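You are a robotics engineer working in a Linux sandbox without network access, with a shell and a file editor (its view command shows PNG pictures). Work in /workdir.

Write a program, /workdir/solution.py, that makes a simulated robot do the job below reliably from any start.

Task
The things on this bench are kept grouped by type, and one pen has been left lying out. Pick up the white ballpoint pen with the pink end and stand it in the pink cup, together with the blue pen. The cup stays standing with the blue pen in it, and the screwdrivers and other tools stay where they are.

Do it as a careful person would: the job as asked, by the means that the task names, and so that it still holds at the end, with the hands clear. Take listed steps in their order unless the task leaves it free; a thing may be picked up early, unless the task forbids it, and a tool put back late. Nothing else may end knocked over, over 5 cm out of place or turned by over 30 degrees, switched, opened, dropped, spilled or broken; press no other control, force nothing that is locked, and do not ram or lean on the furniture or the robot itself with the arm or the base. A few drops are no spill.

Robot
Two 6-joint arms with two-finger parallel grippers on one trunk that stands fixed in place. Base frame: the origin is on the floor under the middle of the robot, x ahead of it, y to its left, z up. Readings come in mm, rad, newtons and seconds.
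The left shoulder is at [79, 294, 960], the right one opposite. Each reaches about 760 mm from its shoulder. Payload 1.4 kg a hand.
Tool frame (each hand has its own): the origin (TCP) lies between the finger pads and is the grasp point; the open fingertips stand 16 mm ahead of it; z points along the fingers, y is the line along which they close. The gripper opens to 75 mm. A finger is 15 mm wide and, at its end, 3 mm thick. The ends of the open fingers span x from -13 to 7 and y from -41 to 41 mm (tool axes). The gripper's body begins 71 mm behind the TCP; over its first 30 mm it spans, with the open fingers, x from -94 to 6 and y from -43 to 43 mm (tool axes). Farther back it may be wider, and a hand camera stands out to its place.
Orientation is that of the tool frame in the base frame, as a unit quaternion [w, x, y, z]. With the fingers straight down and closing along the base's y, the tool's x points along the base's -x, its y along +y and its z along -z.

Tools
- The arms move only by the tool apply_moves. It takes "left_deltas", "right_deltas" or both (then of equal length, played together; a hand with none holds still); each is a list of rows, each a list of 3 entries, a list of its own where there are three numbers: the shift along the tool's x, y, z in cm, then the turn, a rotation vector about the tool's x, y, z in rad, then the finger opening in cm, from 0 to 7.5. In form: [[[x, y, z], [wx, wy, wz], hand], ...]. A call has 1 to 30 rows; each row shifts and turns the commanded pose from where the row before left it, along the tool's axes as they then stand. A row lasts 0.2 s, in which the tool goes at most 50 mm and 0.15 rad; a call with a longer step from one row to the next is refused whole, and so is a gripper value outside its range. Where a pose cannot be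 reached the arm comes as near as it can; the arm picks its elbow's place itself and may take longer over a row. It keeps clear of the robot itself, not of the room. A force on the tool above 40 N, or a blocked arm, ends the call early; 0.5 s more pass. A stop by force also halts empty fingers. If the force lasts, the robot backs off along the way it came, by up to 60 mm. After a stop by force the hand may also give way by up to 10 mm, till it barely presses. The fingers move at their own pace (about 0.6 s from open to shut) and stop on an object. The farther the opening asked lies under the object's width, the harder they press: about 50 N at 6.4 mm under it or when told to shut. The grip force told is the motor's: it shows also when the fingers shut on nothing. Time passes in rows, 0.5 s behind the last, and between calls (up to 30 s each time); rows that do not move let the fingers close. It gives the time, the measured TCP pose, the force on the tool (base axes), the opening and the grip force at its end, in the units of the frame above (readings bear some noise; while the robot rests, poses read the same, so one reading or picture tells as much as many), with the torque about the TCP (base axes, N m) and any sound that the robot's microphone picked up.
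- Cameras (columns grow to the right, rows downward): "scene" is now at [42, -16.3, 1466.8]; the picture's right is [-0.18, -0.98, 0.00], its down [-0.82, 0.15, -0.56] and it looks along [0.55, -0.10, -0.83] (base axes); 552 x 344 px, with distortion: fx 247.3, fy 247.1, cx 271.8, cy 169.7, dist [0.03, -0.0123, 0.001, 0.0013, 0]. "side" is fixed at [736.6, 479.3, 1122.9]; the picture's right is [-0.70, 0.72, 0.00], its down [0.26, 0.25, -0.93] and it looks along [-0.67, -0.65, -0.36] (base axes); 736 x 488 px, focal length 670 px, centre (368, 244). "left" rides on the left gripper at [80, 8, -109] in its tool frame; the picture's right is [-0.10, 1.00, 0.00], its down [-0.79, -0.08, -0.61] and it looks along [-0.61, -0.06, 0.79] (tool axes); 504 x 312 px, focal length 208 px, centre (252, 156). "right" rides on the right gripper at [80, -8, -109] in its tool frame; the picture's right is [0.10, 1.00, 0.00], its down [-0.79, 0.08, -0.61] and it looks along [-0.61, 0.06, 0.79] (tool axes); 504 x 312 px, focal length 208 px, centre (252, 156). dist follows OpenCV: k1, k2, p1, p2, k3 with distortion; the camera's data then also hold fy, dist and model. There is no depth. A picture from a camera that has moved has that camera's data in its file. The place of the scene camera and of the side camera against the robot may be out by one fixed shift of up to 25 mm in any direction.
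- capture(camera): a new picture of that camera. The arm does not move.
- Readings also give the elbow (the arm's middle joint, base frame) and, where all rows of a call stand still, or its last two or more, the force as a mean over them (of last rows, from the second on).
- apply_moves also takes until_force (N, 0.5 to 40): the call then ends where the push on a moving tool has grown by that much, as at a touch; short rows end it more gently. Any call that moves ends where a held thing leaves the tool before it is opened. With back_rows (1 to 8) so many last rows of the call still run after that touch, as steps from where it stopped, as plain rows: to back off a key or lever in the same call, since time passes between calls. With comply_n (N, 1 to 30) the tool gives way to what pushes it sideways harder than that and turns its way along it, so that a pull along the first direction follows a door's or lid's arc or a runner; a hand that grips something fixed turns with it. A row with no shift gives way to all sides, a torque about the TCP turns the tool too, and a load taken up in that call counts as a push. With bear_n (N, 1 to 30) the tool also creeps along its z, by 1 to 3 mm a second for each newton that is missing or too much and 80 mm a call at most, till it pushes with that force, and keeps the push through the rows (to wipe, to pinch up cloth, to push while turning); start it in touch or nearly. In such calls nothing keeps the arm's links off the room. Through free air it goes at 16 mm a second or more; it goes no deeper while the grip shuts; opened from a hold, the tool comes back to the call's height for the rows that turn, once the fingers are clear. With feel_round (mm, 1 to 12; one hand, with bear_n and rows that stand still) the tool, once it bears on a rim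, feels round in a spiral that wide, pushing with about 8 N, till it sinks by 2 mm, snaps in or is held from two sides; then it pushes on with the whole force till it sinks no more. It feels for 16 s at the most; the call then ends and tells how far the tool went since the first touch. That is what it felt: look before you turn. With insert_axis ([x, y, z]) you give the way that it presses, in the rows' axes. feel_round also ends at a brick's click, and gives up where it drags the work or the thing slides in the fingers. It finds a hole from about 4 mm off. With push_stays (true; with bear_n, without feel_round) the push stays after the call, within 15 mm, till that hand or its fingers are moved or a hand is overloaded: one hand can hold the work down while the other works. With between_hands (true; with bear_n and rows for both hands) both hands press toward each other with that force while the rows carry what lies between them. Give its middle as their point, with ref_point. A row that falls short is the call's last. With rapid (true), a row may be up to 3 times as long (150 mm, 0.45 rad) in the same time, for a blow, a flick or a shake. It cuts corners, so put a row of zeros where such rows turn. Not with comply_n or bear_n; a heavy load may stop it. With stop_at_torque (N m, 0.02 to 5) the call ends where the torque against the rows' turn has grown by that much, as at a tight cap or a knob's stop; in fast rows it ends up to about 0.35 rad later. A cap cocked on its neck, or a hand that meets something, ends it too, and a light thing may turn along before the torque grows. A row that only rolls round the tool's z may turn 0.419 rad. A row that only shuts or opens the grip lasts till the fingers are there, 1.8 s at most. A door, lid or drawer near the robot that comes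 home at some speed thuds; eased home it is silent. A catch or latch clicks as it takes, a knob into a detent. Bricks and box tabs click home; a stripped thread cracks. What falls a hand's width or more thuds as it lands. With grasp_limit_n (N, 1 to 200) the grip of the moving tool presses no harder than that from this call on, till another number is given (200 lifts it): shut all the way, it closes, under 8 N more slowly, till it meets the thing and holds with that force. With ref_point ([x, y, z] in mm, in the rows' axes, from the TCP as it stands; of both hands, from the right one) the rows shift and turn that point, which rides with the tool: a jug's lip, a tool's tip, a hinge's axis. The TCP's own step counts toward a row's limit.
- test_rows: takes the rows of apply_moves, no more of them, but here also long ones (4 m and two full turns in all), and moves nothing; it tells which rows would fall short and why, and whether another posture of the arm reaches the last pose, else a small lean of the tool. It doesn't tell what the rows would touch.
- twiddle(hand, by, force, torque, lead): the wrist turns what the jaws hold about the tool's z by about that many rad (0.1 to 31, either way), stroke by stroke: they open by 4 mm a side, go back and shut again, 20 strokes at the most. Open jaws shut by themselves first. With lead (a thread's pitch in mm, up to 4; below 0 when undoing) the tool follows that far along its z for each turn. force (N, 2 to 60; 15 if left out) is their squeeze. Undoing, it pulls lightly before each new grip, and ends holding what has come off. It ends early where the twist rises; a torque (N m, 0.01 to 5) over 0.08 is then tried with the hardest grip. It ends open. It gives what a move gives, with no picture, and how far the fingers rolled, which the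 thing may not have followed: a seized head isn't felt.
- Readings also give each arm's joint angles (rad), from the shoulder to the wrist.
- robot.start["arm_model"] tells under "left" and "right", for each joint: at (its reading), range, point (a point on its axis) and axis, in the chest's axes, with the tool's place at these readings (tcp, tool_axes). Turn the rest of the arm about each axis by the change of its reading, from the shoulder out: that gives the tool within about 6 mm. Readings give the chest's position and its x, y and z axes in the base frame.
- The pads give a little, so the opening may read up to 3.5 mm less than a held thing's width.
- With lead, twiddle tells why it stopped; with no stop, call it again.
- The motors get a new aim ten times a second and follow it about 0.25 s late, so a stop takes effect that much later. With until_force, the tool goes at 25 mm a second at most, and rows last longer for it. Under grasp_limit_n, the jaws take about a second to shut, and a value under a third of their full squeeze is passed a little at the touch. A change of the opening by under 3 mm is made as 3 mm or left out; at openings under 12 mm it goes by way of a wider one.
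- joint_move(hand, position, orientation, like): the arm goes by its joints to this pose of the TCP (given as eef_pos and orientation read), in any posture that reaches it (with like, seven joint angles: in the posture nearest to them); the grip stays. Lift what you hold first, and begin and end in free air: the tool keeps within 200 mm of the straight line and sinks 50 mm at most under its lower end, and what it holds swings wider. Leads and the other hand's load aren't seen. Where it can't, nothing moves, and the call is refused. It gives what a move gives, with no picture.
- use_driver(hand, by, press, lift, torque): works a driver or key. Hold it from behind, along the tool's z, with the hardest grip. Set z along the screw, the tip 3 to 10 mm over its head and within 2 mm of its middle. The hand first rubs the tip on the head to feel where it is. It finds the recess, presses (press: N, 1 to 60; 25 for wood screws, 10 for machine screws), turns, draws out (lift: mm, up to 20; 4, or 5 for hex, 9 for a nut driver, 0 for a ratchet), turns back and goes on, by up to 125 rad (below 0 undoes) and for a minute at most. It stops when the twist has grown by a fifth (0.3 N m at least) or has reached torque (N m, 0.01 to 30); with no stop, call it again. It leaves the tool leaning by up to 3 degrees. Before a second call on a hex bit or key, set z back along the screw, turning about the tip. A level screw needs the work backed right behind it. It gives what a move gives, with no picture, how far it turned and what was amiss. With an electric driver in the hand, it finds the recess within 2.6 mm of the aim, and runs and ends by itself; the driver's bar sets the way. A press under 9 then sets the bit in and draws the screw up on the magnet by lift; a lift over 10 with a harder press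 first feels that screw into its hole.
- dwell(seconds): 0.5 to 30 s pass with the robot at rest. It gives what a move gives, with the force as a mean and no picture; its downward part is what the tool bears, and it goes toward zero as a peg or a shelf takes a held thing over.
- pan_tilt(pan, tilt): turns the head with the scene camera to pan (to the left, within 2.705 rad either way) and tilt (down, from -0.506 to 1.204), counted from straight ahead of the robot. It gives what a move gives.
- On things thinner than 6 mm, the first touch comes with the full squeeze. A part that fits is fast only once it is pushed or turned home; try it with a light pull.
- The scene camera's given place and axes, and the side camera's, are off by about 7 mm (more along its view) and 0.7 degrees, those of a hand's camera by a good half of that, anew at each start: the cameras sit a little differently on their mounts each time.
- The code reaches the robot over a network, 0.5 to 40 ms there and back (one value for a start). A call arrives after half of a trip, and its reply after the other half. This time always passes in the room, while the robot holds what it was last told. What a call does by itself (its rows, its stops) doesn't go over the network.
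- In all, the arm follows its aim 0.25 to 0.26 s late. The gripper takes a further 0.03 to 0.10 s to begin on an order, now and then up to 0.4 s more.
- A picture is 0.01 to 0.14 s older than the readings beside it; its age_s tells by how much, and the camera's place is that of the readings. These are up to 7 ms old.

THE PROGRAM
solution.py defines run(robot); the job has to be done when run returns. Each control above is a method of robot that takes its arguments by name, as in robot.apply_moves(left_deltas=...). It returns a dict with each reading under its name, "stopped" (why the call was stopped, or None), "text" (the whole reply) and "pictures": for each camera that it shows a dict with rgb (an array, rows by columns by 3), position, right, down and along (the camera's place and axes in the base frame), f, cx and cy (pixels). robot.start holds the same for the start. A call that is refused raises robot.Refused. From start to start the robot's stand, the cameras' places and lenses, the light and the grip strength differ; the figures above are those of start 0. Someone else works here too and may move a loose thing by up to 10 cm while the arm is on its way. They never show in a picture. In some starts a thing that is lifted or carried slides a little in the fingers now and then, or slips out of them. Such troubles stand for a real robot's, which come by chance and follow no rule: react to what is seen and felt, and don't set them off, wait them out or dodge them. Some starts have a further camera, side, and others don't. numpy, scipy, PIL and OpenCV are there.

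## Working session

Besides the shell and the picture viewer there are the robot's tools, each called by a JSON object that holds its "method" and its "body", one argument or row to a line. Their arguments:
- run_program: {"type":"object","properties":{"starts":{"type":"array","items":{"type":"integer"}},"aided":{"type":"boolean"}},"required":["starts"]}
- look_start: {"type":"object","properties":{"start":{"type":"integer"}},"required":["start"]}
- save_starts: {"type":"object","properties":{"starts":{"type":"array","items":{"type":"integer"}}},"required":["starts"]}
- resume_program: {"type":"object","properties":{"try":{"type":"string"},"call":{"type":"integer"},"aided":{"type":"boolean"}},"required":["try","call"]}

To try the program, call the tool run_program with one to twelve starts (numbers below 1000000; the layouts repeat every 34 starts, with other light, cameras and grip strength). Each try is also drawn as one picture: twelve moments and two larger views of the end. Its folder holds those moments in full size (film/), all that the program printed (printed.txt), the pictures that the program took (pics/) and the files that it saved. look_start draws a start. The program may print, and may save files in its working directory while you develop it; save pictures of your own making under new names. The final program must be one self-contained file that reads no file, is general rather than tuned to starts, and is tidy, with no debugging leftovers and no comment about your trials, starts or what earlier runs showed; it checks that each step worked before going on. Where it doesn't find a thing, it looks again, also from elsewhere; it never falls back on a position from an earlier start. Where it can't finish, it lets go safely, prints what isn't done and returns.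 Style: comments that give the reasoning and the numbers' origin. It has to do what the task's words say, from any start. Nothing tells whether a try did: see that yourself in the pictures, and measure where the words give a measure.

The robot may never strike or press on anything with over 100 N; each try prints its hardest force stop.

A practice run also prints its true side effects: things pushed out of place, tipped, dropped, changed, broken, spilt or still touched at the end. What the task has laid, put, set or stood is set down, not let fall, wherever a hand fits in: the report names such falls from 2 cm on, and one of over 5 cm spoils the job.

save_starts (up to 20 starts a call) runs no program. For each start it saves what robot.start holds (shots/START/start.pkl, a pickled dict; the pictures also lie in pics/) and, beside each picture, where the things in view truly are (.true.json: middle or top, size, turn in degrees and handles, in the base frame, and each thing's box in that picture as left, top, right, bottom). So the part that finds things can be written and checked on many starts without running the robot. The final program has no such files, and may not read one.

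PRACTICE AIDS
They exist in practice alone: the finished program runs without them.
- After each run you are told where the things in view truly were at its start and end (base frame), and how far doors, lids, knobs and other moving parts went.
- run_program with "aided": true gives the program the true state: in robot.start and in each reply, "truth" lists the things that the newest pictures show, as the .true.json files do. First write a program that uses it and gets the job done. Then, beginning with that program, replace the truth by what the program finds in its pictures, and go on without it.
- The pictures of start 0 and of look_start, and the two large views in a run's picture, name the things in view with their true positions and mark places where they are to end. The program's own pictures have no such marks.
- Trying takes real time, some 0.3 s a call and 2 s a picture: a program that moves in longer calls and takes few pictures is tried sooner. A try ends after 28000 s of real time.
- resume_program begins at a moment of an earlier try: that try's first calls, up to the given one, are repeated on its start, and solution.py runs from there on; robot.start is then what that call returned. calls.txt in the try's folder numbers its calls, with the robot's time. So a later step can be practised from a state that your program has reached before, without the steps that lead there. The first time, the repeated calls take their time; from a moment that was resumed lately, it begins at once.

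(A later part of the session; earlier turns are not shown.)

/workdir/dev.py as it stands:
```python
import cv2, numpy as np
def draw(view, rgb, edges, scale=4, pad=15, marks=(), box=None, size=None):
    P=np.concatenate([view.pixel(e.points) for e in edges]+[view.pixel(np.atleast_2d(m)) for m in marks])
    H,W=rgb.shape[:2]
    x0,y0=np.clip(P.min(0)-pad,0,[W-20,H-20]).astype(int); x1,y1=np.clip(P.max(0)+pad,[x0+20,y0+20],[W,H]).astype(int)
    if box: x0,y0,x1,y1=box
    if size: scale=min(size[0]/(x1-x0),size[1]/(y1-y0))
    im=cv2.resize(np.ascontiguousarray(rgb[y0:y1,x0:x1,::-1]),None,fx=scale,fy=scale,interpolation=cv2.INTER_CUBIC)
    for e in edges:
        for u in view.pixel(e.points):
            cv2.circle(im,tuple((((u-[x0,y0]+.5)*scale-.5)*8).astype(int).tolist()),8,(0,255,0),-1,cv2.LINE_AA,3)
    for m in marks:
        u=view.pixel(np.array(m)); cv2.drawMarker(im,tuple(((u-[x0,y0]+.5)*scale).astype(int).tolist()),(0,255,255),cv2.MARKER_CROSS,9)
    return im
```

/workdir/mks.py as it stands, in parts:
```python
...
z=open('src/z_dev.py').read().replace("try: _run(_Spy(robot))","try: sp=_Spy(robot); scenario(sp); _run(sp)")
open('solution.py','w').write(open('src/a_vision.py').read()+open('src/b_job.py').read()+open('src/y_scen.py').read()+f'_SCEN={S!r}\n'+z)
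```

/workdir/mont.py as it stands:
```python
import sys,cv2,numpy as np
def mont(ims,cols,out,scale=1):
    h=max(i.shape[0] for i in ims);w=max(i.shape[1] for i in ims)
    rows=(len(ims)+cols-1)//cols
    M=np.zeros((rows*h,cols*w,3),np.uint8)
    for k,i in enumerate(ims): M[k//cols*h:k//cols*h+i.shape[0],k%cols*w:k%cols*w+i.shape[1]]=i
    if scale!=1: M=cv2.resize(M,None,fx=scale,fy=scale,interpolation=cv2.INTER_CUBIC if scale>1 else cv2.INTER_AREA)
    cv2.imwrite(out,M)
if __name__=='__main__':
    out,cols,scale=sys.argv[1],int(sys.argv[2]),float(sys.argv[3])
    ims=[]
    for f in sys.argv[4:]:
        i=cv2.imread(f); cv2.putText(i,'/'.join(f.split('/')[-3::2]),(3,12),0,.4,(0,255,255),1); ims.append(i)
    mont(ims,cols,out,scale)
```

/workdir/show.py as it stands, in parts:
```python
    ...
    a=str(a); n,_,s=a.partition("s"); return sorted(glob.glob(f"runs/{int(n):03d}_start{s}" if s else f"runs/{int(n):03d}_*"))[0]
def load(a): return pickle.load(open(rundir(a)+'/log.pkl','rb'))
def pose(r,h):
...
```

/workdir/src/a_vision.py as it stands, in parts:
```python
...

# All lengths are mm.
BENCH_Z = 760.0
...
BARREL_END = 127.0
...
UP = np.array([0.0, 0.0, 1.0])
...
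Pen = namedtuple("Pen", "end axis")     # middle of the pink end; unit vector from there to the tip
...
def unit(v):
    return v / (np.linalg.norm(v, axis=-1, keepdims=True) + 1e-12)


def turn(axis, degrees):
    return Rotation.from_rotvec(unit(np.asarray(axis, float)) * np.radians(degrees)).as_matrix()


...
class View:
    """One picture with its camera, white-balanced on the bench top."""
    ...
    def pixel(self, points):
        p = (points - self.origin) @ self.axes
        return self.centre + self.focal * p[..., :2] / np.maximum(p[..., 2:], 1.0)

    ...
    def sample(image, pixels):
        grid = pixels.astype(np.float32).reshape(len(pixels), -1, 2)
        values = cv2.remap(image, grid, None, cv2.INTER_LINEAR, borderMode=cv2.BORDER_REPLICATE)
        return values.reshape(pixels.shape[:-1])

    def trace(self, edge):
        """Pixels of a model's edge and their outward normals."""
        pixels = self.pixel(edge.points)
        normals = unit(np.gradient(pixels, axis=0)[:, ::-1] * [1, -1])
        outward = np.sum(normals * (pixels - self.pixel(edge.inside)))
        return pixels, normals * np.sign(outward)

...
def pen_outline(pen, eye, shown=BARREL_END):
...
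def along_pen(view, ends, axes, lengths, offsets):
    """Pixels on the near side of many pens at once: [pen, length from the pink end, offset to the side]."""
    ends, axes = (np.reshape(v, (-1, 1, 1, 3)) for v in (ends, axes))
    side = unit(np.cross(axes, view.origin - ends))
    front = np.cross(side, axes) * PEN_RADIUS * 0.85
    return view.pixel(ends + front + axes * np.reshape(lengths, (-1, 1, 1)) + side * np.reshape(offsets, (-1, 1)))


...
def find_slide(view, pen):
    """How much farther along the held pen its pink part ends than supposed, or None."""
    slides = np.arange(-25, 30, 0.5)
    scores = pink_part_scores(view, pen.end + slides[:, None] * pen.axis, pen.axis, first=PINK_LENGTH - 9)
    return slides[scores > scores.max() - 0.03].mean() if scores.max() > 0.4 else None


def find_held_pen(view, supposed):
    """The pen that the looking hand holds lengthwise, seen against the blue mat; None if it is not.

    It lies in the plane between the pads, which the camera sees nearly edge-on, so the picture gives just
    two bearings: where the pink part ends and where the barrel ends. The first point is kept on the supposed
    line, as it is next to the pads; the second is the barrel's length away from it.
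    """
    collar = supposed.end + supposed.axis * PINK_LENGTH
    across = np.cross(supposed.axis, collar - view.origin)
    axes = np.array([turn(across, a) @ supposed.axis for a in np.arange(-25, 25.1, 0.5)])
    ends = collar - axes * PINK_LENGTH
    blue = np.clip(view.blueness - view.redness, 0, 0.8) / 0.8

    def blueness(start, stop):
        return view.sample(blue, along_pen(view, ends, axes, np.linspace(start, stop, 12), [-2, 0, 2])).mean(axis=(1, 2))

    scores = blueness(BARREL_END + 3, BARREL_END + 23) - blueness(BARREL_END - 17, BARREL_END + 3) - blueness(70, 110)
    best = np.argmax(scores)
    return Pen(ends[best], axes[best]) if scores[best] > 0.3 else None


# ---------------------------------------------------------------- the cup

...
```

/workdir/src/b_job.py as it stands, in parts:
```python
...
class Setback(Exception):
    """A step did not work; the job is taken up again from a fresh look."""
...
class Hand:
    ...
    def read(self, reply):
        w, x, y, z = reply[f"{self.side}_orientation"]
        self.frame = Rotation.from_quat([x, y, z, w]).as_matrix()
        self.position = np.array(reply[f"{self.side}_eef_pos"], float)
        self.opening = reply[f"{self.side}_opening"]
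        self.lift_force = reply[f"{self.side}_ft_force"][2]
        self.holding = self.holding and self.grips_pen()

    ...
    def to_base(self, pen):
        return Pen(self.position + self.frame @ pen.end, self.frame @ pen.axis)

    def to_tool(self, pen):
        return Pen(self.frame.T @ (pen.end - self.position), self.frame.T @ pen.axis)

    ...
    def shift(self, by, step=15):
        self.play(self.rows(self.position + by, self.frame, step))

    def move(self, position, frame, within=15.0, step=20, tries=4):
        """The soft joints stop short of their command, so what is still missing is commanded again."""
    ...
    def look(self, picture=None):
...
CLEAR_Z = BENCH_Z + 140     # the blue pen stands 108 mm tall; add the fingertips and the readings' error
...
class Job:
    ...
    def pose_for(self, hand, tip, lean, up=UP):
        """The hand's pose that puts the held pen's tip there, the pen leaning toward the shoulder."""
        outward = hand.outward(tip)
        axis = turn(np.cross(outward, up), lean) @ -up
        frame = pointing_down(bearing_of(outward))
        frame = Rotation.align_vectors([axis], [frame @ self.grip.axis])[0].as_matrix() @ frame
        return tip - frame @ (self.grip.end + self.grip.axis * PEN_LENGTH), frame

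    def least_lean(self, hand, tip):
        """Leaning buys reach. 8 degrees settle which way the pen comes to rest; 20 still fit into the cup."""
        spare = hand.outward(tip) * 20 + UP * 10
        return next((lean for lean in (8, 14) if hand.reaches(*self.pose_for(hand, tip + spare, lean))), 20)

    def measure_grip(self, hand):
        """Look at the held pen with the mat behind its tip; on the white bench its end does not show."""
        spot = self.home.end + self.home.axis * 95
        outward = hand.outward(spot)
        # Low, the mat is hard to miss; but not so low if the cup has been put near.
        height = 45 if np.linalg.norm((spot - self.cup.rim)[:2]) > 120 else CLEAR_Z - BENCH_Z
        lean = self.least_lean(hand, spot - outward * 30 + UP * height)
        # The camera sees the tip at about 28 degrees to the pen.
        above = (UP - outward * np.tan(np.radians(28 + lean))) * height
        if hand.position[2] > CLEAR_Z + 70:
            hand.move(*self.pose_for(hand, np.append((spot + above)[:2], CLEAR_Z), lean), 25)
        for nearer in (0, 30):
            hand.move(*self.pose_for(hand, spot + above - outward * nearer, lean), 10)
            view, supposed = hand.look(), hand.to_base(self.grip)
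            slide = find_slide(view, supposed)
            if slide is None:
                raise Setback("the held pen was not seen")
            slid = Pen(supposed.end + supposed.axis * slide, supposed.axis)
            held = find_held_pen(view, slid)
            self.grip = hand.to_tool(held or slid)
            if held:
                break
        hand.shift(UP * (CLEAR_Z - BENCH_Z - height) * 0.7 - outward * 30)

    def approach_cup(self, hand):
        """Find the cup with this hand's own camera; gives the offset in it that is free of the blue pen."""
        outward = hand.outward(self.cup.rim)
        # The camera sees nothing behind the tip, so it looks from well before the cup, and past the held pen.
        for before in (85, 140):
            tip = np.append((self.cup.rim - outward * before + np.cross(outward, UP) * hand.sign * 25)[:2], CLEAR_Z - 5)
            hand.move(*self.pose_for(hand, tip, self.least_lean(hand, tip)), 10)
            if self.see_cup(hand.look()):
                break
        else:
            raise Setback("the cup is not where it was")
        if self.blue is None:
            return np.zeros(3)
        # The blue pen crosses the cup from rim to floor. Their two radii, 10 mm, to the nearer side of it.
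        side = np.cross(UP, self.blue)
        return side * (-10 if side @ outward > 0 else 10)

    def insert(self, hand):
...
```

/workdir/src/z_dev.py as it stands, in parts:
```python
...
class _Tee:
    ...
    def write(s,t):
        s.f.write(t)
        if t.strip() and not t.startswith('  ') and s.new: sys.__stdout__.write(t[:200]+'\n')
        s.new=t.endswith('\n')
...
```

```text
truly, parts that move: near clamp screw turns from -3240 (shut) to 3240 (open) degrees: -0 at the start, -0 to -0 on the way, -0 at the end; near holder jaw slides from -18 (shut) to 18 (open) mm: 0 at the start, 0 to 0 on the way, 0 at the end; leg of the blue tweezers turns from 0 (shut) to 4 (open) degrees: -0 at the start, -0 to -0 on the way, -0 at the end; far holder jaw slides from -18 (shut) to 18 (open) mm: 0 at the start, 0 to 0 on the way, 0 at the end; temperature down key slides from 0 (shut) to 2 (open) mm: -0 at the start, -0 to -0 on the way, -0 at the end; far clamp screw turns from -3240 (shut) to 3240 (open) degrees: 0 at the start, 0 to 0 on the way, 0 at the end; temperature up key slides from 0 (shut) to 2 (open) mm: -0 at the start, -0 to -0 on the way, -0 at the end; air flow dial turns from 0 (shut) to 240 (open) degrees: 120 at the start, 120 to 120 on the way, 120 at the end
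Done: the white pen stands in the cup with the blue pen.

start 107: the program ran to its end; ended at 62 s after 60 calls; force stops 0; side effects: none; picture: runs/015_start107/film.png
truly, at the start (base frame, mm): ballpoint pen middle [301.0, -57.0, 768.0], turned -90.0 degrees; cup top [360.0, 100.0, 764.0], turned -90.0 degrees; gel pen middle [354.0, 113.0, 815.0], turned -96.0 degrees; ribbon cable middle [339.0, -133.0, 774.0], turned -99.0 degrees; phone battery middle [344.0, -136.0, 773.0], turned -99.0 degrees; speaker module middle [282.0, -126.0, 771.0], turned -99.0 degrees; opened phone middle [351.0, -137.0, 772.0], turned -99.0 degrees; repair mat middle [351.0, -124.0, 761.0], turned -88.0 degrees; board cover middle [406.0, -146.0, 779.0], turned -99.0 degrees; near clamp screw middle [286.0, 193.0, 772.0], turned to -0.0 degrees (shut -3240.0, open 3240.0); glue tube middle [503.0, -105.0, 867.0], turned -90.0 degrees; near holder jaw middle [334.0, 200.0, 776.0], slid to 0.0 (shut -18.0, open 18.0); pen cup middle [360.0, 100.0, 790.0], turned -90.0 degrees; phone back cover middle [412.0, -94.0, 767.0], turned -87.0 degrees; sim tray middle [415.0, -71.0, 765.0], turned -104.0 degrees; flat screwdriver middle [509.0, -57.0, 845.0], turned -90.0 degrees
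truly, at the end (base frame, mm): ballpoint pen middle [342.0, 108.0, 826.0], turned 133.0 degrees; cup top [360.0, 100.0, 764.0], turned -90.0 degrees; temperature down key middle [293.0, -373.0, 868.0], slid to -0.0 (shut 0.0, open 2.0); gel pen middle [354.0, 112.0, 815.0], turned -98.0 degrees; near clamp screw middle [286.0, 193.0, 772.0], turned to -0.0 degrees (shut -3240.0, open 3240.0); temperature up key middle [283.0, -395.0, 868.0], slid to -0.0 (shut 0.0, open 2.0); near holder jaw middle [334.0, 200.0, 776.0], slid to 0.0 (shut -18.0, open 18.0); leg of the blue tweezers middle [286.0, -242.0, 768.0], turned to -0.0 degrees (shut 0.0, open 4.0); tweezers middle [294.0, -237.0, 768.0], turned -123.0 degrees; air flow dial middle [283.0, -382.0, 834.0], turned to 120.0 degrees (shut 0.0, open 240.0); speaker module middle [282.0, -126.0, 771.0], turned -99.0 degrees; ribbon cable middle [339.0, -133.0, 774.0], turned -99.0 degrees; phone battery middle [344.0, -136.0, 773.0], turned -99.0 degrees; warm preset key middle [270.0, -424.0, 868.0], slid to -0.0 (shut 0.0, open 2.0); board holder middle [368.0, 215.0, 770.0], turned -83.0 degrees; pen cup middle [360.0, 100.0, 790.0], turned -90.0 degrees
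truly, parts that move: near clamp screw turns from -3240 (shut) to 3240 (open) degrees: -0 at the start, -0 to -0 on the way, -0 at the end; near holder jaw slides from -18 (shut) to 18 (open) mm: 0 at the start, 0 to 0 on the way, 0 at the end; far holder jaw slides from -18 (shut) to 18 (open) mm: 0 at the start, 0 to 0 on the way, 0 at the end; leg of the blue tweezers turns from 0 (shut) to 4 (open) degrees: -0 at the start, -0 to -0 on the way, -0 at the end; air flow dial turns from 0 (shut) to 240 (open) degrees: 120 at the start, 120 to 120 on the way, 120 at the end; pump dish slides from 0 (shut) to 7 (open) mm: -0 at the start, -0 to -0 on the way, -0 at the end; far clamp screw turns from -3240 (shut) to 3240 (open) degrees: 0 at the start, 0 to 0 on the way, 0 at the end; temperature down key slides from 0 (shut) to 2 (open) mm: -0 at the start, -0 to -0 on the way, -0 at the end
Done: the white pen stands in the cup with the blue pen.

start 108: the program ran to its end; ended at 70 s after 70 calls; force stops 0; side effects: none; picture: runs/015_start108/film.png
truly, at the start (base frame, mm): ballpoint pen middle [351.0, -107.0, 768.0], turned -90.0 degrees; cup top [410.0, 50.0, 764.0], turned -90.0 degrees; gel pen middle [404.0, 62.0, 815.0], turned -96.0 degrees; near clamp screw middle [336.0, 143.0, 772.0], turned to -0.0 degrees (shut -3240.0, open 3240.0); near holder jaw middle [384.0, 150.0, 776.0], slid to 0.0 (shut -18.0, open 18.0); pen cup middle [410.0, 50.0, 790.0], turned -90.0 degrees; speaker module middle [332.0, -176.0, 771.0], turned -99.0 degrees; board holder middle [418.0, 165.0, 770.0], turned -83.0 degrees; far holder jaw middle [453.0, 158.0, 776.0], slid to 0.0 (shut -18.0, open 18.0); ribbon cable middle [389.0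, -183.0, 774.0], turned -99.0 degrees; phone battery middle [394.0, -186.0, 773.0], turned -99.0 degrees; opened phone middle [401.0, -187.0, 772.0], turned -99.0 degrees; repair mat middle [401.0, -174.0, 761.0], turned -88.0 degrees; leg of the blue tweezers middle [336.0, -292.0, 768.0], turned to -0.0 degrees (shut 0.0, open 4.0); board cover middle [456.0, -196.0, 779.0], turned -99.0 degrees; far clamp screw middle [502.0, 165.0, 772.0], turned to 0.0 degrees (shut -3240.0, open 3240.0)
truly, at the end (base frame, mm): ballpoint pen middle [392.0, 57.0, 826.0], turned 129.0 degrees; cup top [410.0, 50.0, 764.0], turned -90.0 degrees; speaker module middle [332.0, -176.0, 771.0], turned -99.0 degrees; near clamp screw middle [336.0, 143.0, 772.0], turned to -0.0 degrees (shut -3240.0, open 3240.0); ribbon cable middle [389.0, -184.0, 774.0], turned -99.0 degrees; leg of the blue tweezers middle [336.0, -292.0, 768.0], turned to -0.0 degrees (shut 0.0, open 4.0); phone battery middle [394.0, -186.0, 773.0], turned -99.0 degrees; temperature down key middle [343.0, -423.0, 868.0], slid to -0.0 (shut 0.0, open 2.0); near holder jaw middle [384.0, 150.0, 776.0], slid to 0.0 (shut -18.0, open 18.0); tweezers middle [344.0, -287.0, 768.0], turned -123.0 degrees; opened phone middle [401.0, -187.0, 772.0], turned -99.0 degrees; gel pen middle [404.0, 62.0, 815.0], turned -96.0 degrees; temperature up key middle [333.0, -445.0, 868.0], slid to -0.0 (shut 0.0, open 2.0); repair mat middle [401.0, -174.0, 761.0], turned -88.0 degrees; board holder middle [418.0, 165.0, 770.0], turned -83.0 degrees; air flow dial middle [333.0, -432.0, 834.0], turned to 120.0 degrees (shut 0.0, open 240.0)
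truly, parts that move: near clamp screw turns from -3240 (shut) to 3240 (open) degrees: -0 at the start, -0 to -0 on the way, -0 at the end; near holder jaw slides from -18 (shut) to 18 (open) mm: 0 at the start, 0 to 0 on the way, 0 at the end; far holder jaw slides from -18 (shut) to 18 (open) mm: 0 at the start, 0 to 0 on the way, 0 at the end; leg of the blue tweezers turns from 0 (shut) to 4 (open) degrees: -0 at the start, -0 to -0 on the way, -0 at the end; far clamp screw turns from -3240 (shut) to 3240 (open) degrees: 0 at the start, 0 to 0 on the way, 0 at the end; temperature down key slides from 0 (shut) to 2 (open) mm: -0 at the start, -0 to -0 on the way, -0 at the end; temperature up key slides from 0 (shut) to 2 (open) mm: -0 at the start, -0 to -0 on the way, -0 at the end; air flow dial turns from 0 (shut) to 240 (open) degrees: 120 at the start, 120 to 120 on the way, 120 at the end
Done: the white pen stands in the cup with the blue pen.

start 109: the program ran to its end; ended at 66 s after 66 calls; force stops 0; side effects: none; picture: runs/015_start109/film.png
truly, at the start (base frame, mm): ballpoint pen middle [301.0, -57.0, 768.0], turned -90.0 degrees; cup top [360.0, 100.0, 764.0], turned -90.0 degrees; gel pen middle [354.0, 113.0, 815.0], turned -96.0 degrees; ribbon cable middle [339.0, -133.0, 774.0], turned -99.0 degrees; far holder jaw middle [403.0, 208.0, 776.0], slid to 0.0 (shut -18.0, open 18.0); near holder jaw middle [334.0, 200.0, 776.0], slid to 0.0 (shut -18.0, open 18.0); phone battery middle [344.0, -136.0, 773.0], turned -99.0 degrees; speaker module middle [282.0, -126.0, 771.0], turned -99.0 degrees; opened phone middle [351.0, -137.0, 772.0], turned -99.0 degrees; board holder middle [368.0, 215.0, 770.0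], turned -83.0 degrees; pen cup middle [360.0, 100.0, 790.0], turned -90.0 degrees; repair mat middle [351.0, -124.0, 761.0], turned -88.0 degrees; far clamp screw middle [452.0, 215.0, 772.0], turned to 0.0 degrees (shut -3240.0, open 3240.0); board cover middle [406.0, -146.0, 779.0], turned -99.0 degrees; near clamp screw middle [286.0, 193.0, 772.0], turned to -0.0 degrees (shut -3240.0, open 3240.0); volume key middle [358.0, -200.0, 764.0], turned -90.0 degrees
truly, at the end (base frame, mm): ballpoint pen middle [342.0, 108.0, 826.0], turned -179.0 degrees; cup top [360.0, 100.0, 764.0], turned -90.0 degrees; temperature down key middle [293.0, -373.0, 868.0], slid to -0.0 (shut 0.0, open 2.0); gel pen middle [354.0, 113.0, 815.0], turned -96.0 degrees; temperature up key middle [283.0, -395.0, 868.0], slid to -0.0 (shut 0.0, open 2.0); near clamp screw middle [286.0, 193.0, 772.0], turned to -0.0 degrees (shut -3240.0, open 3240.0); near holder jaw middle [334.0, 200.0, 776.0], slid to 0.0 (shut -18.0, open 18.0); leg of the blue tweezers middle [286.0, -242.0, 768.0], turned to -0.0 degrees (shut 0.0, open 4.0); air flow dial middle [283.0, -382.0, 834.0], turned to 120.0 degrees (shut 0.0, open 240.0); tweezers middle [294.0, -237.0, 768.0], turned -123.0 degrees; speaker module middle [282.0, -126.0, 771.0], turned -99.0 degrees; ribbon cable middle [339.0, -133.0, 774.0], turned -99.0 degrees; warm preset key middle [270.0, -424.0, 868.0], slid to -0.0 (shut 0.0, open 2.0); phone battery middle [344.0, -136.0, 773.0], turned -99.0 degrees; precision screwdriver middle [376.0, -231.0, 768.0], turned -90.0 degrees; volume key middle [358.0, -200.0, 764.0], turned -90.0 degrees
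truly, parts that move: far holder jaw slides from -18 (shut) to 18 (open) mm: 0 at the start, 0 to 0 on the way, 0 at the end; near holder jaw slides from -18 (shut) to 18 (open) mm: 0 at the start, 0 to 0 on the way, 0 at the end; far clamp screw turns from -3240 (shut) to 3240 (open) degrees: 0 at the start, 0 to 0 on the way, 0 at the end; near clamp screw turns from -3240 (shut) to 3240 (open) degrees: -0 at the start, -0 to -0 on the way, -0 at the end; leg of the blue tweezers turns from 0 (shut) to 4 (open) degrees: -0 at the start, -0 to -0 on the way, -0 at the end; air flow dial turns from 0 (shut) to 240 (open) degrees: 120 at the start, 120 to 120 on the way, 120 at the end; pump dish slides from 0 (shut) to 7 (open) mm: -0 at the start, -0 to -0 on the way, -0 at the end; temperature down key slides from 0 (shut) to 2 (open) mm: -0 at the start, -0 to -0 on the way, -0 at the end
Done: the white pen stands in the cup with the blue pen.

start 110: the program ran to its end; ended at 63 s after 62 calls; force stops 0; side effects: none; picture: runs/015_start110/film.png
truly, at the start (base frame, mm): ballpoint pen middle [351.0, -107.0, 768.0], turned -90.0 degrees; cup top [410.0, 50.0, 764.0], turned -90.0 degrees; ribbon cable middle [389.0, -183.0, 774.0], turned -99.0 degrees; phone battery middle [394.0, -186.0, 773.0], turned -99.0 degrees; speaker module middle [332.0, -176.0, 771.0], turned -99.0 degrees; opened phone middle [401.0, -187.0, 772.0], turned -99.0 degrees; repair mat middle [401.0, -174.0, 761.0], turned -88.0 degrees; board cover middle [456.0, -196.0, 779.0], turned -99.0 degrees; glue tube middle [553.0, -155.0, 867.0], turned -90.0 degrees; phone back cover middle [461.0, -144.0, 767.0], turned -87.0 degrees; sim tray middle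 [465.0, -121.0, 765.0], turned -104.0 degrees; cross screwdriver middle [553.0, -218.0, 849.0], turned -90.0 degrees; leg of the blue tweezers middle [336.0, -292.0, 768.0], turned to -0.0 degrees (shut 0.0, open 4.0); precision screwdriver middle [426.0, -281.0, 768.0], turned -90.0 degrees; pentalobe screwdriver middle [552.0, -241.0, 842.0], turned -90.0 degrees; flat screwdriver middle [558.0, -107.0, 845.0], turned -90.0 degrees
truly, at the end (base frame, mm): ballpoint pen middle [393.0, 59.0, 826.0], turned 179.0 degrees; cup top [410.0, 50.0, 764.0], turned -90.0 degrees; speaker module middle [332.0, -176.0, 771.0], turned -99.0 degrees; near clamp screw middle [336.0, 143.0, 772.0], turned to -0.0 degrees (shut -3240.0, open 3240.0); ribbon cable middle [389.0, -183.0, 774.0], turned -99.0 degrees; leg of the blue tweezers middle [336.0, -292.0, 768.0], turned to -0.0 degrees (shut 0.0, open 4.0); phone battery middle [394.0, -186.0, 773.0], turned -99.0 degrees; near holder jaw middle [384.0, 150.0, 776.0], slid to 0.0 (shut -18.0, open 18.0); temperature down key middle [343.0, -423.0, 868.0], slid to -0.0 (shut 0.0, open 2.0); tweezers middle [344.0, -287.0, 768.0], turned -123.0 degrees; opened phone middle [401.0, -187.0, 772.0], turned -99.0 degrees; gel pen middle [405.0, 63.0, 815.0], turned -95.0 degrees; repair mat middle [401.0, -174.0, 761.0], turned -88.0 degrees; temperature up key middle [333.0, -445.0, 868.0], slid to -0.0 (shut 0.0, open 2.0); board holder middle [418.0, 165.0, 770.0], turned -83.0 degrees; precision screwdriver middle [426.0, -281.0, 768.0], turned -90.0 degrees
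truly, parts that move: leg of the blue tweezers turns from 0 (shut) to 4 (open) degrees: -0 at the start, -0 to -0 on the way, -0 at the end; near clamp screw turns from -3240 (shut) to 3240 (open) degrees: -0 at the start, -0 to -0 on the way, -0 at the end; near holder jaw slides from -18 (shut) to 18 (open) mm: 0 at the start, 0 to 0 on the way, 0 at the end; air flow dial turns from 0 (shut) to 240 (open) degrees: 120 at the start, 120 to 120 on the way, 120 at the end; far holder jaw slides from -18 (shut) to 18 (open) mm: 0 at the start, 0 to 0 on the way, 0 at the end; far clamp screw turns from -3240 (shut) to 3240 (open) degrees: 0 at the start, 0 to 0 on the way, 0 at the end; temperature down key slides from 0 (shut) to 2 (open) mm: -0 at the start, -0 to -0 on the way, -0 at the end; temperature up key slides from 0 (shut) to 2 (open) mm: -0 at the start, -0 to -0 on the way, -0 at the end
Done: the white pen stands in the cup with the blue pen.

start 111: the program ran to its end; ended at 83 s after 83 calls; force stops 0; side effects: none; picture: runs/015_start111/film.png
truly, at the start (base frame, mm): ballpoint pen middle [301.0, -57.0, 768.0], turned -90.0 degrees; cup top [360.0, 100.0, 764.0], turned -90.0 degrees; gel pen middle [354.0, 113.0, 815.0], turned -96.0 degrees; pen cup middle [360.0, 100.0, 790.0], turned -90.0 degrees; near holder jaw middle [334.0, 200.0, 776.0], slid to 0.0 (shut -18.0, open 18.0); near clamp screw middle [286.0, 193.0, 772.0], turned to -0.0 degrees (shut -3240.0, open 3240.0); dropper cap middle [448.0, 57.0, 809.0], turned -90.0 degrees; far holder jaw middle [403.0, 208.0, 776.0], slid to 0.0 (shut -18.0, open 18.0); board holder middle [368.0, 215.0, 770.0], turned -83.0 degrees; speaker module middle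 [282.0, -126.0, 771.0], turned -99.0 degrees; ribbon cable middle [339.0, -133.0, 774.0], turned -99.0 degrees; foam scrap middle [397.0, 48.0, 761.0], turned -90.0 degrees; phone battery middle [344.0, -136.0, 773.0], turned -99.0 degrees; wire offcut middle [431.0, 108.0, 761.0], turned -90.0 degrees; glue remover bottle middle [448.0, 57.0, 779.0], turned -90.0 degrees; opened phone middle [351.0, -137.0, 772.0], turned -99.0 degrees
truly, at the end (base frame, mm): ballpoint pen middle [342.0, 106.0, 826.0], turned -150.0 degrees; cup top [360.0, 100.0, 764.0], turned -90.0 degrees; temperature down key middle [293.0, -373.0, 868.0], slid to -0.0 (shut 0.0, open 2.0); gel pen middle [354.0, 112.0, 814.0], turned -97.0 degrees; near clamp screw middle [286.0, 193.0, 772.0], turned to -0.0 degrees (shut -3240.0, open 3240.0); temperature up key middle [283.0, -395.0, 868.0], slid to -0.0 (shut 0.0, open 2.0); near holder jaw middle [334.0, 200.0, 776.0], slid to 0.0 (shut -18.0, open 18.0); leg of the blue tweezers middle [286.0, -242.0, 768.0], turned to -0.0 degrees (shut 0.0, open 4.0); tweezers middle [294.0, -237.0, 768.0], turned -123.0 degrees; air flow dial middle [283.0, -382.0, 834.0], turned to 120.0 degrees (shut 0.0, open 240.0); speaker module middle [282.0, -126.0, 771.0], turned -99.0 degrees; ribbon cable middle [339.0, -133.0, 774.0], turned -99.0 degrees; phone battery middle [344.0, -136.0, 773.0], turned -99.0 degrees; board holder middle [368.0, 215.0, 770.0], turned -83.0 degrees; opened phone middle [351.0, -137.0, 772.0], turned -99.0 degrees; pen cup middle [360.0, 100.0, 790.0], turned -90.0 degrees
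truly, parts that move: near holder jaw slides from -18 (shut) to 18 (open) mm: 0 at the start, 0 to 0 on the way, 0 at the end; near clamp screw turns from -3240 (shut) to 3240 (open) degrees: -0 at the start, -0 to -0 on the way, -0 at the end; far holder jaw slides from -18 (shut) to 18 (open) mm: 0 at the start, 0 to 0 on the way, 0 at the end; temperature down key slides from 0 (shut) to 2 (open) mm: -0 at the start, -0 to -0 on the way, -0 at the end; temperature up key slides from 0 (shut) to 2 (open) mm: -0 at the start, -0 to -0 on the way, -0 at the end; leg of the blue tweezers turns from 0 (shut) to 4 (open) degrees: -0 at the start, -0 to -0 on the way, -0 at the end; air flow dial turns from 0 (shut) to 240 (open) degrees: 120 at the start, 120 to 120 on the way, 120 at the end; warm preset key slides from 0 (shut) to 2 (open) mm: -0 at the start, -0 to -0 on the way, -0 at the end
Setback: the pen slid in the fingers.
Done: the white pen stands in the cup with the blue pen.
```

```bash
cd /workdir; cat > summ.py <<'E'
import sys,glob,re,numpy as np
for d in sorted(sum((glob.glob(f'runs/{int(a):03d}_*') for a in sys.argv[1:]),[])):
    t=open(d+'/trace.txt').read()
    miss=re.findall(r'find_other_finger (.*)',t)
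    g=re.findall(r'grip Pen\(end=array\(\[(.*?)\]\), axis=array\(\[(.*?)\]',t,re.S)
    gs=[f"{np.fromstring(a,sep=',')[0]:.0f},{np.fromstring(a,sep=',')[2]:.0f}/{np.degrees(np.arcsin(np.fromstring(b,sep=',')[0])):.0f}" for a,b in g]
    ho=re.findall(r'PEN=\S+ \S+ \S+/\S+/(\d+)',t.split('== hand_over')[1].split('== measure')[0]) if '== hand_over' in t else []
    print(d[5:].replace('_start','s'),'ho',len(miss),'tilt',*ho[:1],*ho[-1:],'grip',*gs[:3],'slide',*[round(float(x),1) if x!='None' else x for x in re.findall(r'find_slide (\S+)',t)][:9],'held-None' if 'held_pen None' in t else '','OOR' if 'out of reach' in t else '', 'lastz',*[' '.join(x) for x in re.findall(r'PEN=\[\S+ \S+ (\S+)\]\S*/(\d+) [^\n]*\n(?:   [^\n]*\n)*  #\d+ t\S+ [lr] n2 [^\n]*op3[34]\.',t)[-1:]])
E
python3 summ.py 13 15; sed -n '/== measure_grip/,/== recover/p' runs/015_start111/trace.txt | head -24| sed 's/ CUP=.*//' | cut -c1-130 | grep -v test
```

```text
013s17 ho 2 tilt 54 54 grip -9,-14/17 -7,-13/14 slide -4.0 1.0 -1.2 -1.5 -1.0 -0.2 -0.2   lastz 835.0 6
013s18 ho 2 tilt 57 57 grip -10,-9/17 -11,-5/20 slide -3.2 3.8 0.8 0.5 0.0 0.2 0.0   lastz 838.0 8
013s19 ho 3 tilt 58 58 grip -5,-15/17 -5,-14/17 slide -3.0 0.8 0.2 0.0 -0.2 0.0 -0.8   lastz 836.0 8
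013s20 ho 1 tilt 55 55 grip -10,-12/17 -11,-8/20 slide -3.5 3.5 1.0 0.5 0.0 0.2 0.8   lastz 839.0 9
013s21 ho 2 tilt 55 55 grip -10,-13/17 -6,-11/12 slide -1.5 3.0 -0.5 -0.2 -0.8 0.0 0.0   lastz 835.0 6
013s22 ho 1 tilt 56 56 grip -11,-7/17 -7,-5/12 slide -5.8 1.5 1.5 -1.5 -0.2 -0.2 -0.2 -1.2 held-None  lastz 834.0 6
013s23 ho 1 tilt 59 59 grip -8,-13/17 -8,-13/17 slide -6.0 -0.5 -0.2 -0.5 0.0 0.2 0.2   lastz 837.0 8
013s24 ho 2 tilt 52 52 grip -7,-15/17 -6,-16/16 slide 0.0 -0.2 -0.8 -0.8 -0.5 0.2 -0.2   lastz 834.0 6
013s25 ho 2 tilt 52 52 grip -10,-12/17 -6,-11/12 slide -0.5 2.2 0.5 1.0 0.5 1.2 1.0   lastz 834.0 7
013s5 ho 2 tilt 53 53 grip -10,-10/17 -7,-10/12 -8,-8/15 slide -0.8 0.5 2.5 2.0 0.8 0.8 0.5 0.5 0.5   lastz 834.0 7
015s100 ho 1 tilt 60 60 grip -8,-16/17 -7,-16/16 slide -5.2 -0.2 0.2 0.0 0.0 0.0 0.5 0.2 0.2   lastz 839.0 8
015s101 ho 2 tilt 54 54 grip -10,-16/17 -7,-16/13 slide 1.5 0.0 0.5 -0.8 -0.2 -0.2 -0.5 -0.5 held-None  lastz 835.0 6
015s102 ho 2 tilt 52 52 grip -8,-15/17 -8,-17/15 slide -0.8 -1.8 1.8 2.0 1.8 2.0 1.8   lastz 834.0 5
015s103 ho 1 tilt 58 58 grip -10,-14/17 -7,-14/13 slide -5.5 1.0 0.8 0.2 0.8 0.8 1.0   lastz 834.0 6
015s104 ho 2 tilt 58 58 grip -11,-9/17 -13,-6/21 slide -7.5 2.8 0.8 1.0 0.2 0.0 0.8   lastz 838.0 9
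015s105 ho 2 tilt 62 62 grip -9,-11/17 -9,-9/17 slide -4.0 2.2 0.2 0.5 0.8 0.8 0.8   lastz 837.0 9
015s106 ho 2 tilt 58 58 grip -8,-8/17 -10,-9/19 slide -3.0 -0.8 -0.2 0.0 -0.5 0.5 0.5   lastz 837.0 8
015s107 ho 1 tilt 53 53 grip -7,-15/17 -5,-16/13 slide -2.5 -0.2 -0.8 -1.0 -0.5 -1.0 -0.2   lastz 836.0 7
015s108 ho 2 tilt 56 56 grip -6,-16/17 -4,-17/13 slide -0.8 -0.5 0.0 -0.5 1.8 -0.5 0.0   lastz 834.0 5
015s109 ho 2 tilt 57 57 grip -9,-7/17 -9,-4/18 slide -6.5 3.0 -0.2 0.0 -0.2 -0.5 -0.5   lastz 839.0 8
015s110 ho 1 tilt 54 54 grip -6,-16/17 -5,-15/15 slide -3.5 1.2 -0.2 0.2 0.0 -0.2 1.5   lastz 838.0 8
015s111 ho 2 tilt 54 54 grip -8,-16/17 -9,-17/17 -4,-15/11 slide -0.5 -1.0 -0.2 2.2 2.8 2.0 1.8 1.5 2.0 held-None  lastz 834.0 5
  == measure_grip
  #39 t44.2 l n14 [289.5, -39.9, 928.6] F[-3.7, 6.4, -2.4] op9.4 
  #40 CAP10 left PEN=[305.0, -50.0, 868.0]/-172.0/13
   > find_slide -1.0
   > find_held_pen None
  #41 t45.2 l n2 [274.1, -16.2, 920.1] F[4.1, -5.0, 0.1] op9.4 
  #42 CAP11 left PEN=[289.0, -24.0, 859.0]/-172.0/12
   > find_slide -0.25
   > find_held_pen None
  #43 t46.8 l n5 [257.3, 8.9, 982.5] F[-0.3, 0.9, -2.6] op9.4 
   grip Pen(end=array([-8.80715295e+00,  3.77022777e-14, -1.71630814e+01]), axis=array([ 2.92371705e-01, -3.44469679e-17,  9.56304
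  == insert
  #45 t48.8 l n7 [269.7, 123.4, 1021.6] F[1.4, -3.9, 2.5] op9.4 
  #46 CAP12 left PEN=[286.0, 116.0, 960.0]/-154.0/12
   > find_cup rim [360.6, 88.0, 828.1] axis [-0.01, 0.032, 0.999]
   > find_blue_pen [-0.54, 0.84, 0.0] 0.60
  #48 t50.2 l n3 [318.3, 109.5, 1015.5] F[-3.8, 2.6, -4.2] op9.4 
  #49 t52.3 l n8 [330.6, 102.5, 978.3] F[0.7, -1.0, 2.5] op9.4 
  #50 t53.0 l n1 [328.2, 104.8, 969.8] F[4.3, -4.5, 2.2] op9.4 
  #51 t53.8 l n1 [328.4, 105.1, 972.0] F[0.2, -1.2, -1.6] op9.4 
  #52 CAP13 left PEN=[344.0, 97.0, 911.0]/-150.0/12
```

```bash
cd /workdir; for r in 013_start22 015_start101 015_start111; do grep -B2 "held_pen None" runs/$r/trace.txt | grep -o "CAP[0-9]*"; done | tr '\n' ' '; python3 - <<'E'
import sys; sys.path.insert(0,'src')
from show import *
ims=[]
for r in ('13s22','15s101','15s111'):
    for i,c in enumerate(load(r)):
        if any(f[0]=='find_held_pen' for f in c['finds']):
            f=[f for f in c['finds'] if f[0]=='find_held_pen'][0]
            im=cv2.resize(np.ascontiguousarray(c['pic']['rgb'][10:190,190:320,::-1]),None,fx=1.7,fy=1.7,interpolation=cv2.INTER_CUBIC)
            cv2.putText(im,f'{r}:{i} {f[1] is not None}',(3,14),0,.5,(0,255,255),1); ims.append(im)
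mont(ims,7,'v/a.png')
E
```

```text
CAP8 CAP10 CAP10 CAP11 
```

View /workdir/v/a.png

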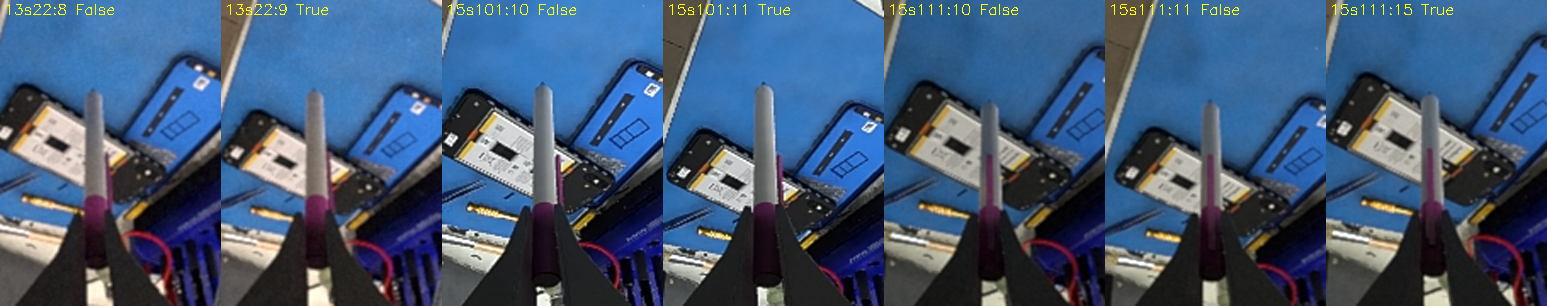

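```bash
cd /workdir; python3 - <<'E'
p='src/a_vision.py'; s=open(p).read()
old=s[s.index("    blue = np.clip(view.blueness - view.redness, 0, 0.8) / 0.8"):s.index("# ---------------------------------------------------------------- the cup")]
new='''    blue = view.blueness - view.redness

    def blueness(start, stop, offsets):
        pixels = along_pen(view, ends, axes, np.linspace(start, stop, 12), offsets)
        return view.sample(blue, pixels).mean(axis=(1, 2))

    # The barrel takes on some of the mat's blue, so only the contrast counts. The mat has to show on both
    # sides as well, or the edge of something that lies on it would pass for the barrel's end.
    end = BARREL_END + 3        # the cone's foot is still white
    barrel = blueness(end - 20, end, [-2, 0, 2])
    beyond = blueness(end, end + 20, [-2, 0, 2]) - barrel
    beside = np.minimum(blueness(end - 12, end, [-9, -8]), blueness(end - 12, end, [8, 9])) - barrel
    best = np.argmax(beyond)
    if DEBUG: print(round(beyond[best],2),round(beside[best],2),end=' ')
    return Pen(ends[best], axes[best]) if min(beyond[best], beside[best]) > 0.2 else None


'''
s=s.replace(old,new).replace("# All lengths are mm.","DEBUG=False\n# All lengths are mm."); open(p,'w').write(s)
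E
cat > t15.py <<'E'
import sys,glob,pickle; sys.path.insert(0,'src')
import a_vision; a_vision.DEBUG=True
from show import *
ims=[]
for d in sorted(glob.glob('runs/01[2-5]_*')):
    for i,c in enumerate(pickle.load(open(d+'/log.pkl','rb'))):
        for n,o,org,a in c['finds']:
            if n=='find_held_pen':
                v=View(c['pic'],c['cast']); v.origin=org; tag=d[6:].replace('_start','s')+f':{i}'; print(tag,end=' ')
                p=find_held_pen(v,Pen(*a[0]))
                print('None' if p is None else 'new' if o is None else f'{np.degrees(np.arccos(min(1,p.axis@o[1]))):.1f}',end=' | ')
                u=v.pixel(Pen(*a[0]).end+127*Pen(*a[0]).axis).astype(int)
                pen=p or Pen(*a[0])
                im=draw(v,c['pic']['rgb'],[pen_outline(pen,v.origin)[2]] if p else [pen_outline(pen,v.origin)[0]],box=(u[0]-20,max(0,u[1]-28),u[0]+20,max(0,u[1]-28)+56),scale=2.6)
                cv2.putText(im,tag,(2,10),0,.35,(0,255,255),1); ims.append(im)
mont(ims,14,'v/a.png')
E
python3 t15.py
```

```text
12s12:10 0.95 0.87 1.0 | 12s14:8 0.94 0.97 0.5 | 12s15:8 0.8 0.84 0.5 | 12s15:12 0.78 0.86 0.0 | 12s16:10 0.82 0.94 0.5 | 12s6:10 0.88 0.9 0.5 | 13s17:10 0.93 0.9 0.5 | 13s18:10 0.86 1.02 0.0 | 13s19:16 0.92 1.08 0.0 | 13s20:8 0.83 1.04 0.0 | 13s21:10 0.77 0.55 1.0 | 13s22:8 0.75 0.7 new | 13s22:9 0.84 0.93 0.5 | 13s23:8 0.9 0.92 0.5 | 13s24:10 0.8 0.93 0.5 | 13s25:10 0.74 -0.22 None | 13s5:10 0.8 0.58 1.0 | 13s5:14 0.9 0.95 0.5 | 14s26:21 0.37 1.13 0.0 | 14s27:16 0.95 0.89 0.5 | 14s29:15 0.85 0.19 None | 14s30:14 0.94 1.07 0.0 | 15s100:8 0.87 0.96 0.5 | 15s101:10 0.76 0.66 new | 15s101:11 0.79 0.7 0.5 | 15s102:10 0.88 0.94 0.5 | 15s103:8 0.84 0.75 0.5 | 15s104:10 0.86 0.97 0.0 | 15s105:10 0.86 0.91 0.0 | 15s106:10 0.97 0.94 0.0 | 15s107:8 0.99 0.85 0.5 | 15s108:10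 0.8 0.85 0.5 | 15s109:10 0.93 1.09 0.0 | 15s110:8 0.87 0.83 0.5 | 15s111:10 0.7 0.19 None | 15s111:11 0.69 0.51 new | 15s111:15 0.8 0.27 1.0 | 
```

View /workdir/v/a.png

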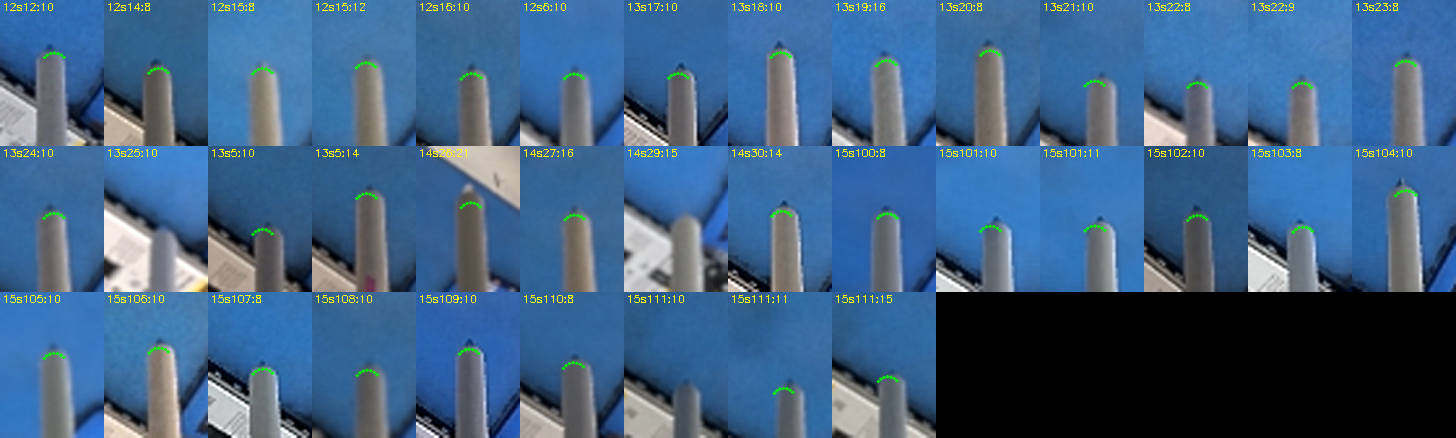

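```bash
cd /workdir; python3 - <<'E'
p='src/a_vision.py'; s=open(p).read()
s=s.replace('''    axes = np.array([turn(across, a) @ supposed.axis for a in np.arange(-25, 25.1, 0.5)])
''','''    # It swivels freely between the pads, and sits a little askew if its clip is pinched.
    axes = unit(np.array([turn(across, swivel) @ supposed.axis + unit(across) * askew
                          for swivel in np.arange(-25, 25.1, 0.5) for askew in np.arange(-0.06, 0.061, 0.01)]))
''')
old=s[s.index("    beside = np.minimum("):s.index("# ---------------------------------------------------------------- the cup")]
new='''    beside = np.minimum(blueness(end - 12, end, [-8, -6]), blueness(end - 12, end, [6, 8])) - barrel
    best = np.argmax(beyond + 0.3 * beside)
    if DEBUG: print(round(beyond[best],2),round(beside[best],2),end=' ')
    return Pen(ends[best], axes[best]) if min(beyond[best], beside[best]) > 0.3 else None


'''
s=s.replace(old,new); open(p,'w').write(s)
p='src/b_job.py'; s=open(p).read()
old=s[s.index("    def measure_grip"):s.index("    def approach_cup")]
new='''    def measure_grip(self, hand):
        """Look at the held pen with the mat behind its tip; on the white bench its end does not show."""
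        spot = self.home.end + self.home.axis * 95
        outward, to_cup = hand.outward(spot), (self.cup.rim - spot) * [1, 1, 0]
        # Low, the mat is hard to miss; but not so low if the cup has been put near.
        height = 45 if np.linalg.norm(to_cup) > 120 else CLEAR_Z - BENCH_Z
        lean = self.least_lean(hand, spot - outward * 30 + UP * height)
        # The camera sees the tip at about 28 degrees to the pen.
        above = (UP - outward * np.tan(np.radians(28 + lean))) * height
        if hand.position[2] > CLEAR_Z + 70:
            hand.move(*self.pose_for(hand, np.append((spot + above)[:2], CLEAR_Z), lean), 25)
        for aside in (20, 40, 0):       # the mat is bare on the cup's side of the pen's place
            hand.move(*self.pose_for(hand, spot + above + unit(to_cup) * aside, lean), 10)
            view, supposed = hand.look(), hand.to_base(self.grip)
            slide = find_slide(view, supposed)
            if slide is None:
                raise Setback("the held pen was not seen")
            slid = Pen(supposed.end + supposed.axis * slide, supposed.axis)
            held = find_held_pen(view, slid)
            self.grip = hand.to_tool(held or slid)
            if held:
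                break
        hand.shift(UP * (CLEAR_Z - BENCH_Z - height) * 0.7 - outward * 30)

'''
s=s.replace(old,new); open(p,'w').write(s)
E
python3 t15.py
```

```text
12s12:10 1.0 0.77 1.5 | 12s14:8 0.94 0.86 0.8 | 12s15:8 0.8 0.73 0.5 | 12s15:12 0.79 0.8 0.6 | 12s16:10 0.84 0.88 0.8 | 12s6:10 0.89 0.79 0.8 | 13s17:10 0.95 0.85 1.3 | 13s18:10 0.86 0.91 0.0 | 13s19:16 0.92 0.93 0.0 | 13s20:8 0.83 0.86 0.0 | 13s21:10 0.84 0.86 2.0 | 13s22:8 0.77 0.66 new | 13s22:9 0.84 0.8 0.5 | 13s23:8 0.89 0.78 0.8 | 13s24:10 0.8 0.84 0.8 | 13s25:10 0.81 -0.12 None | 13s5:10 0.8 0.67 2.0 | 13s5:14 0.91 0.84 0.8 | 14s26:21 0.52 0.55 1.3 | 14s27:16 0.95 0.82 0.8 | 14s29:15 0.86 0.54 2.0 | 14s30:14 0.94 0.98 0.6 | 15s100:8 0.87 0.81 0.5 | 15s101:10 0.86 0.84 new | 15s101:11 0.86 0.87 1.8 | 15s102:10 0.88 0.84 0.5 | 15s103:8 0.85 0.72 0.8 | 15s104:10 0.86 0.9 0.6 | 15s105:10 0.86 0.8 0.0 | 15s106:10 0.98 0.88 0.6 | 15s107:8 0.99 0.8 0.5 | 15s108:10 0.83 0.79 1.3 | 15s109:10 0.93 0.97 0.0 | 15s110:8 0.87 0.75 0.8 | 15s111:10 0.74 0.55 new | 15s111:11 0.79 0.79 new | 15s111:15 0.79 0.48 1.9 | 
```

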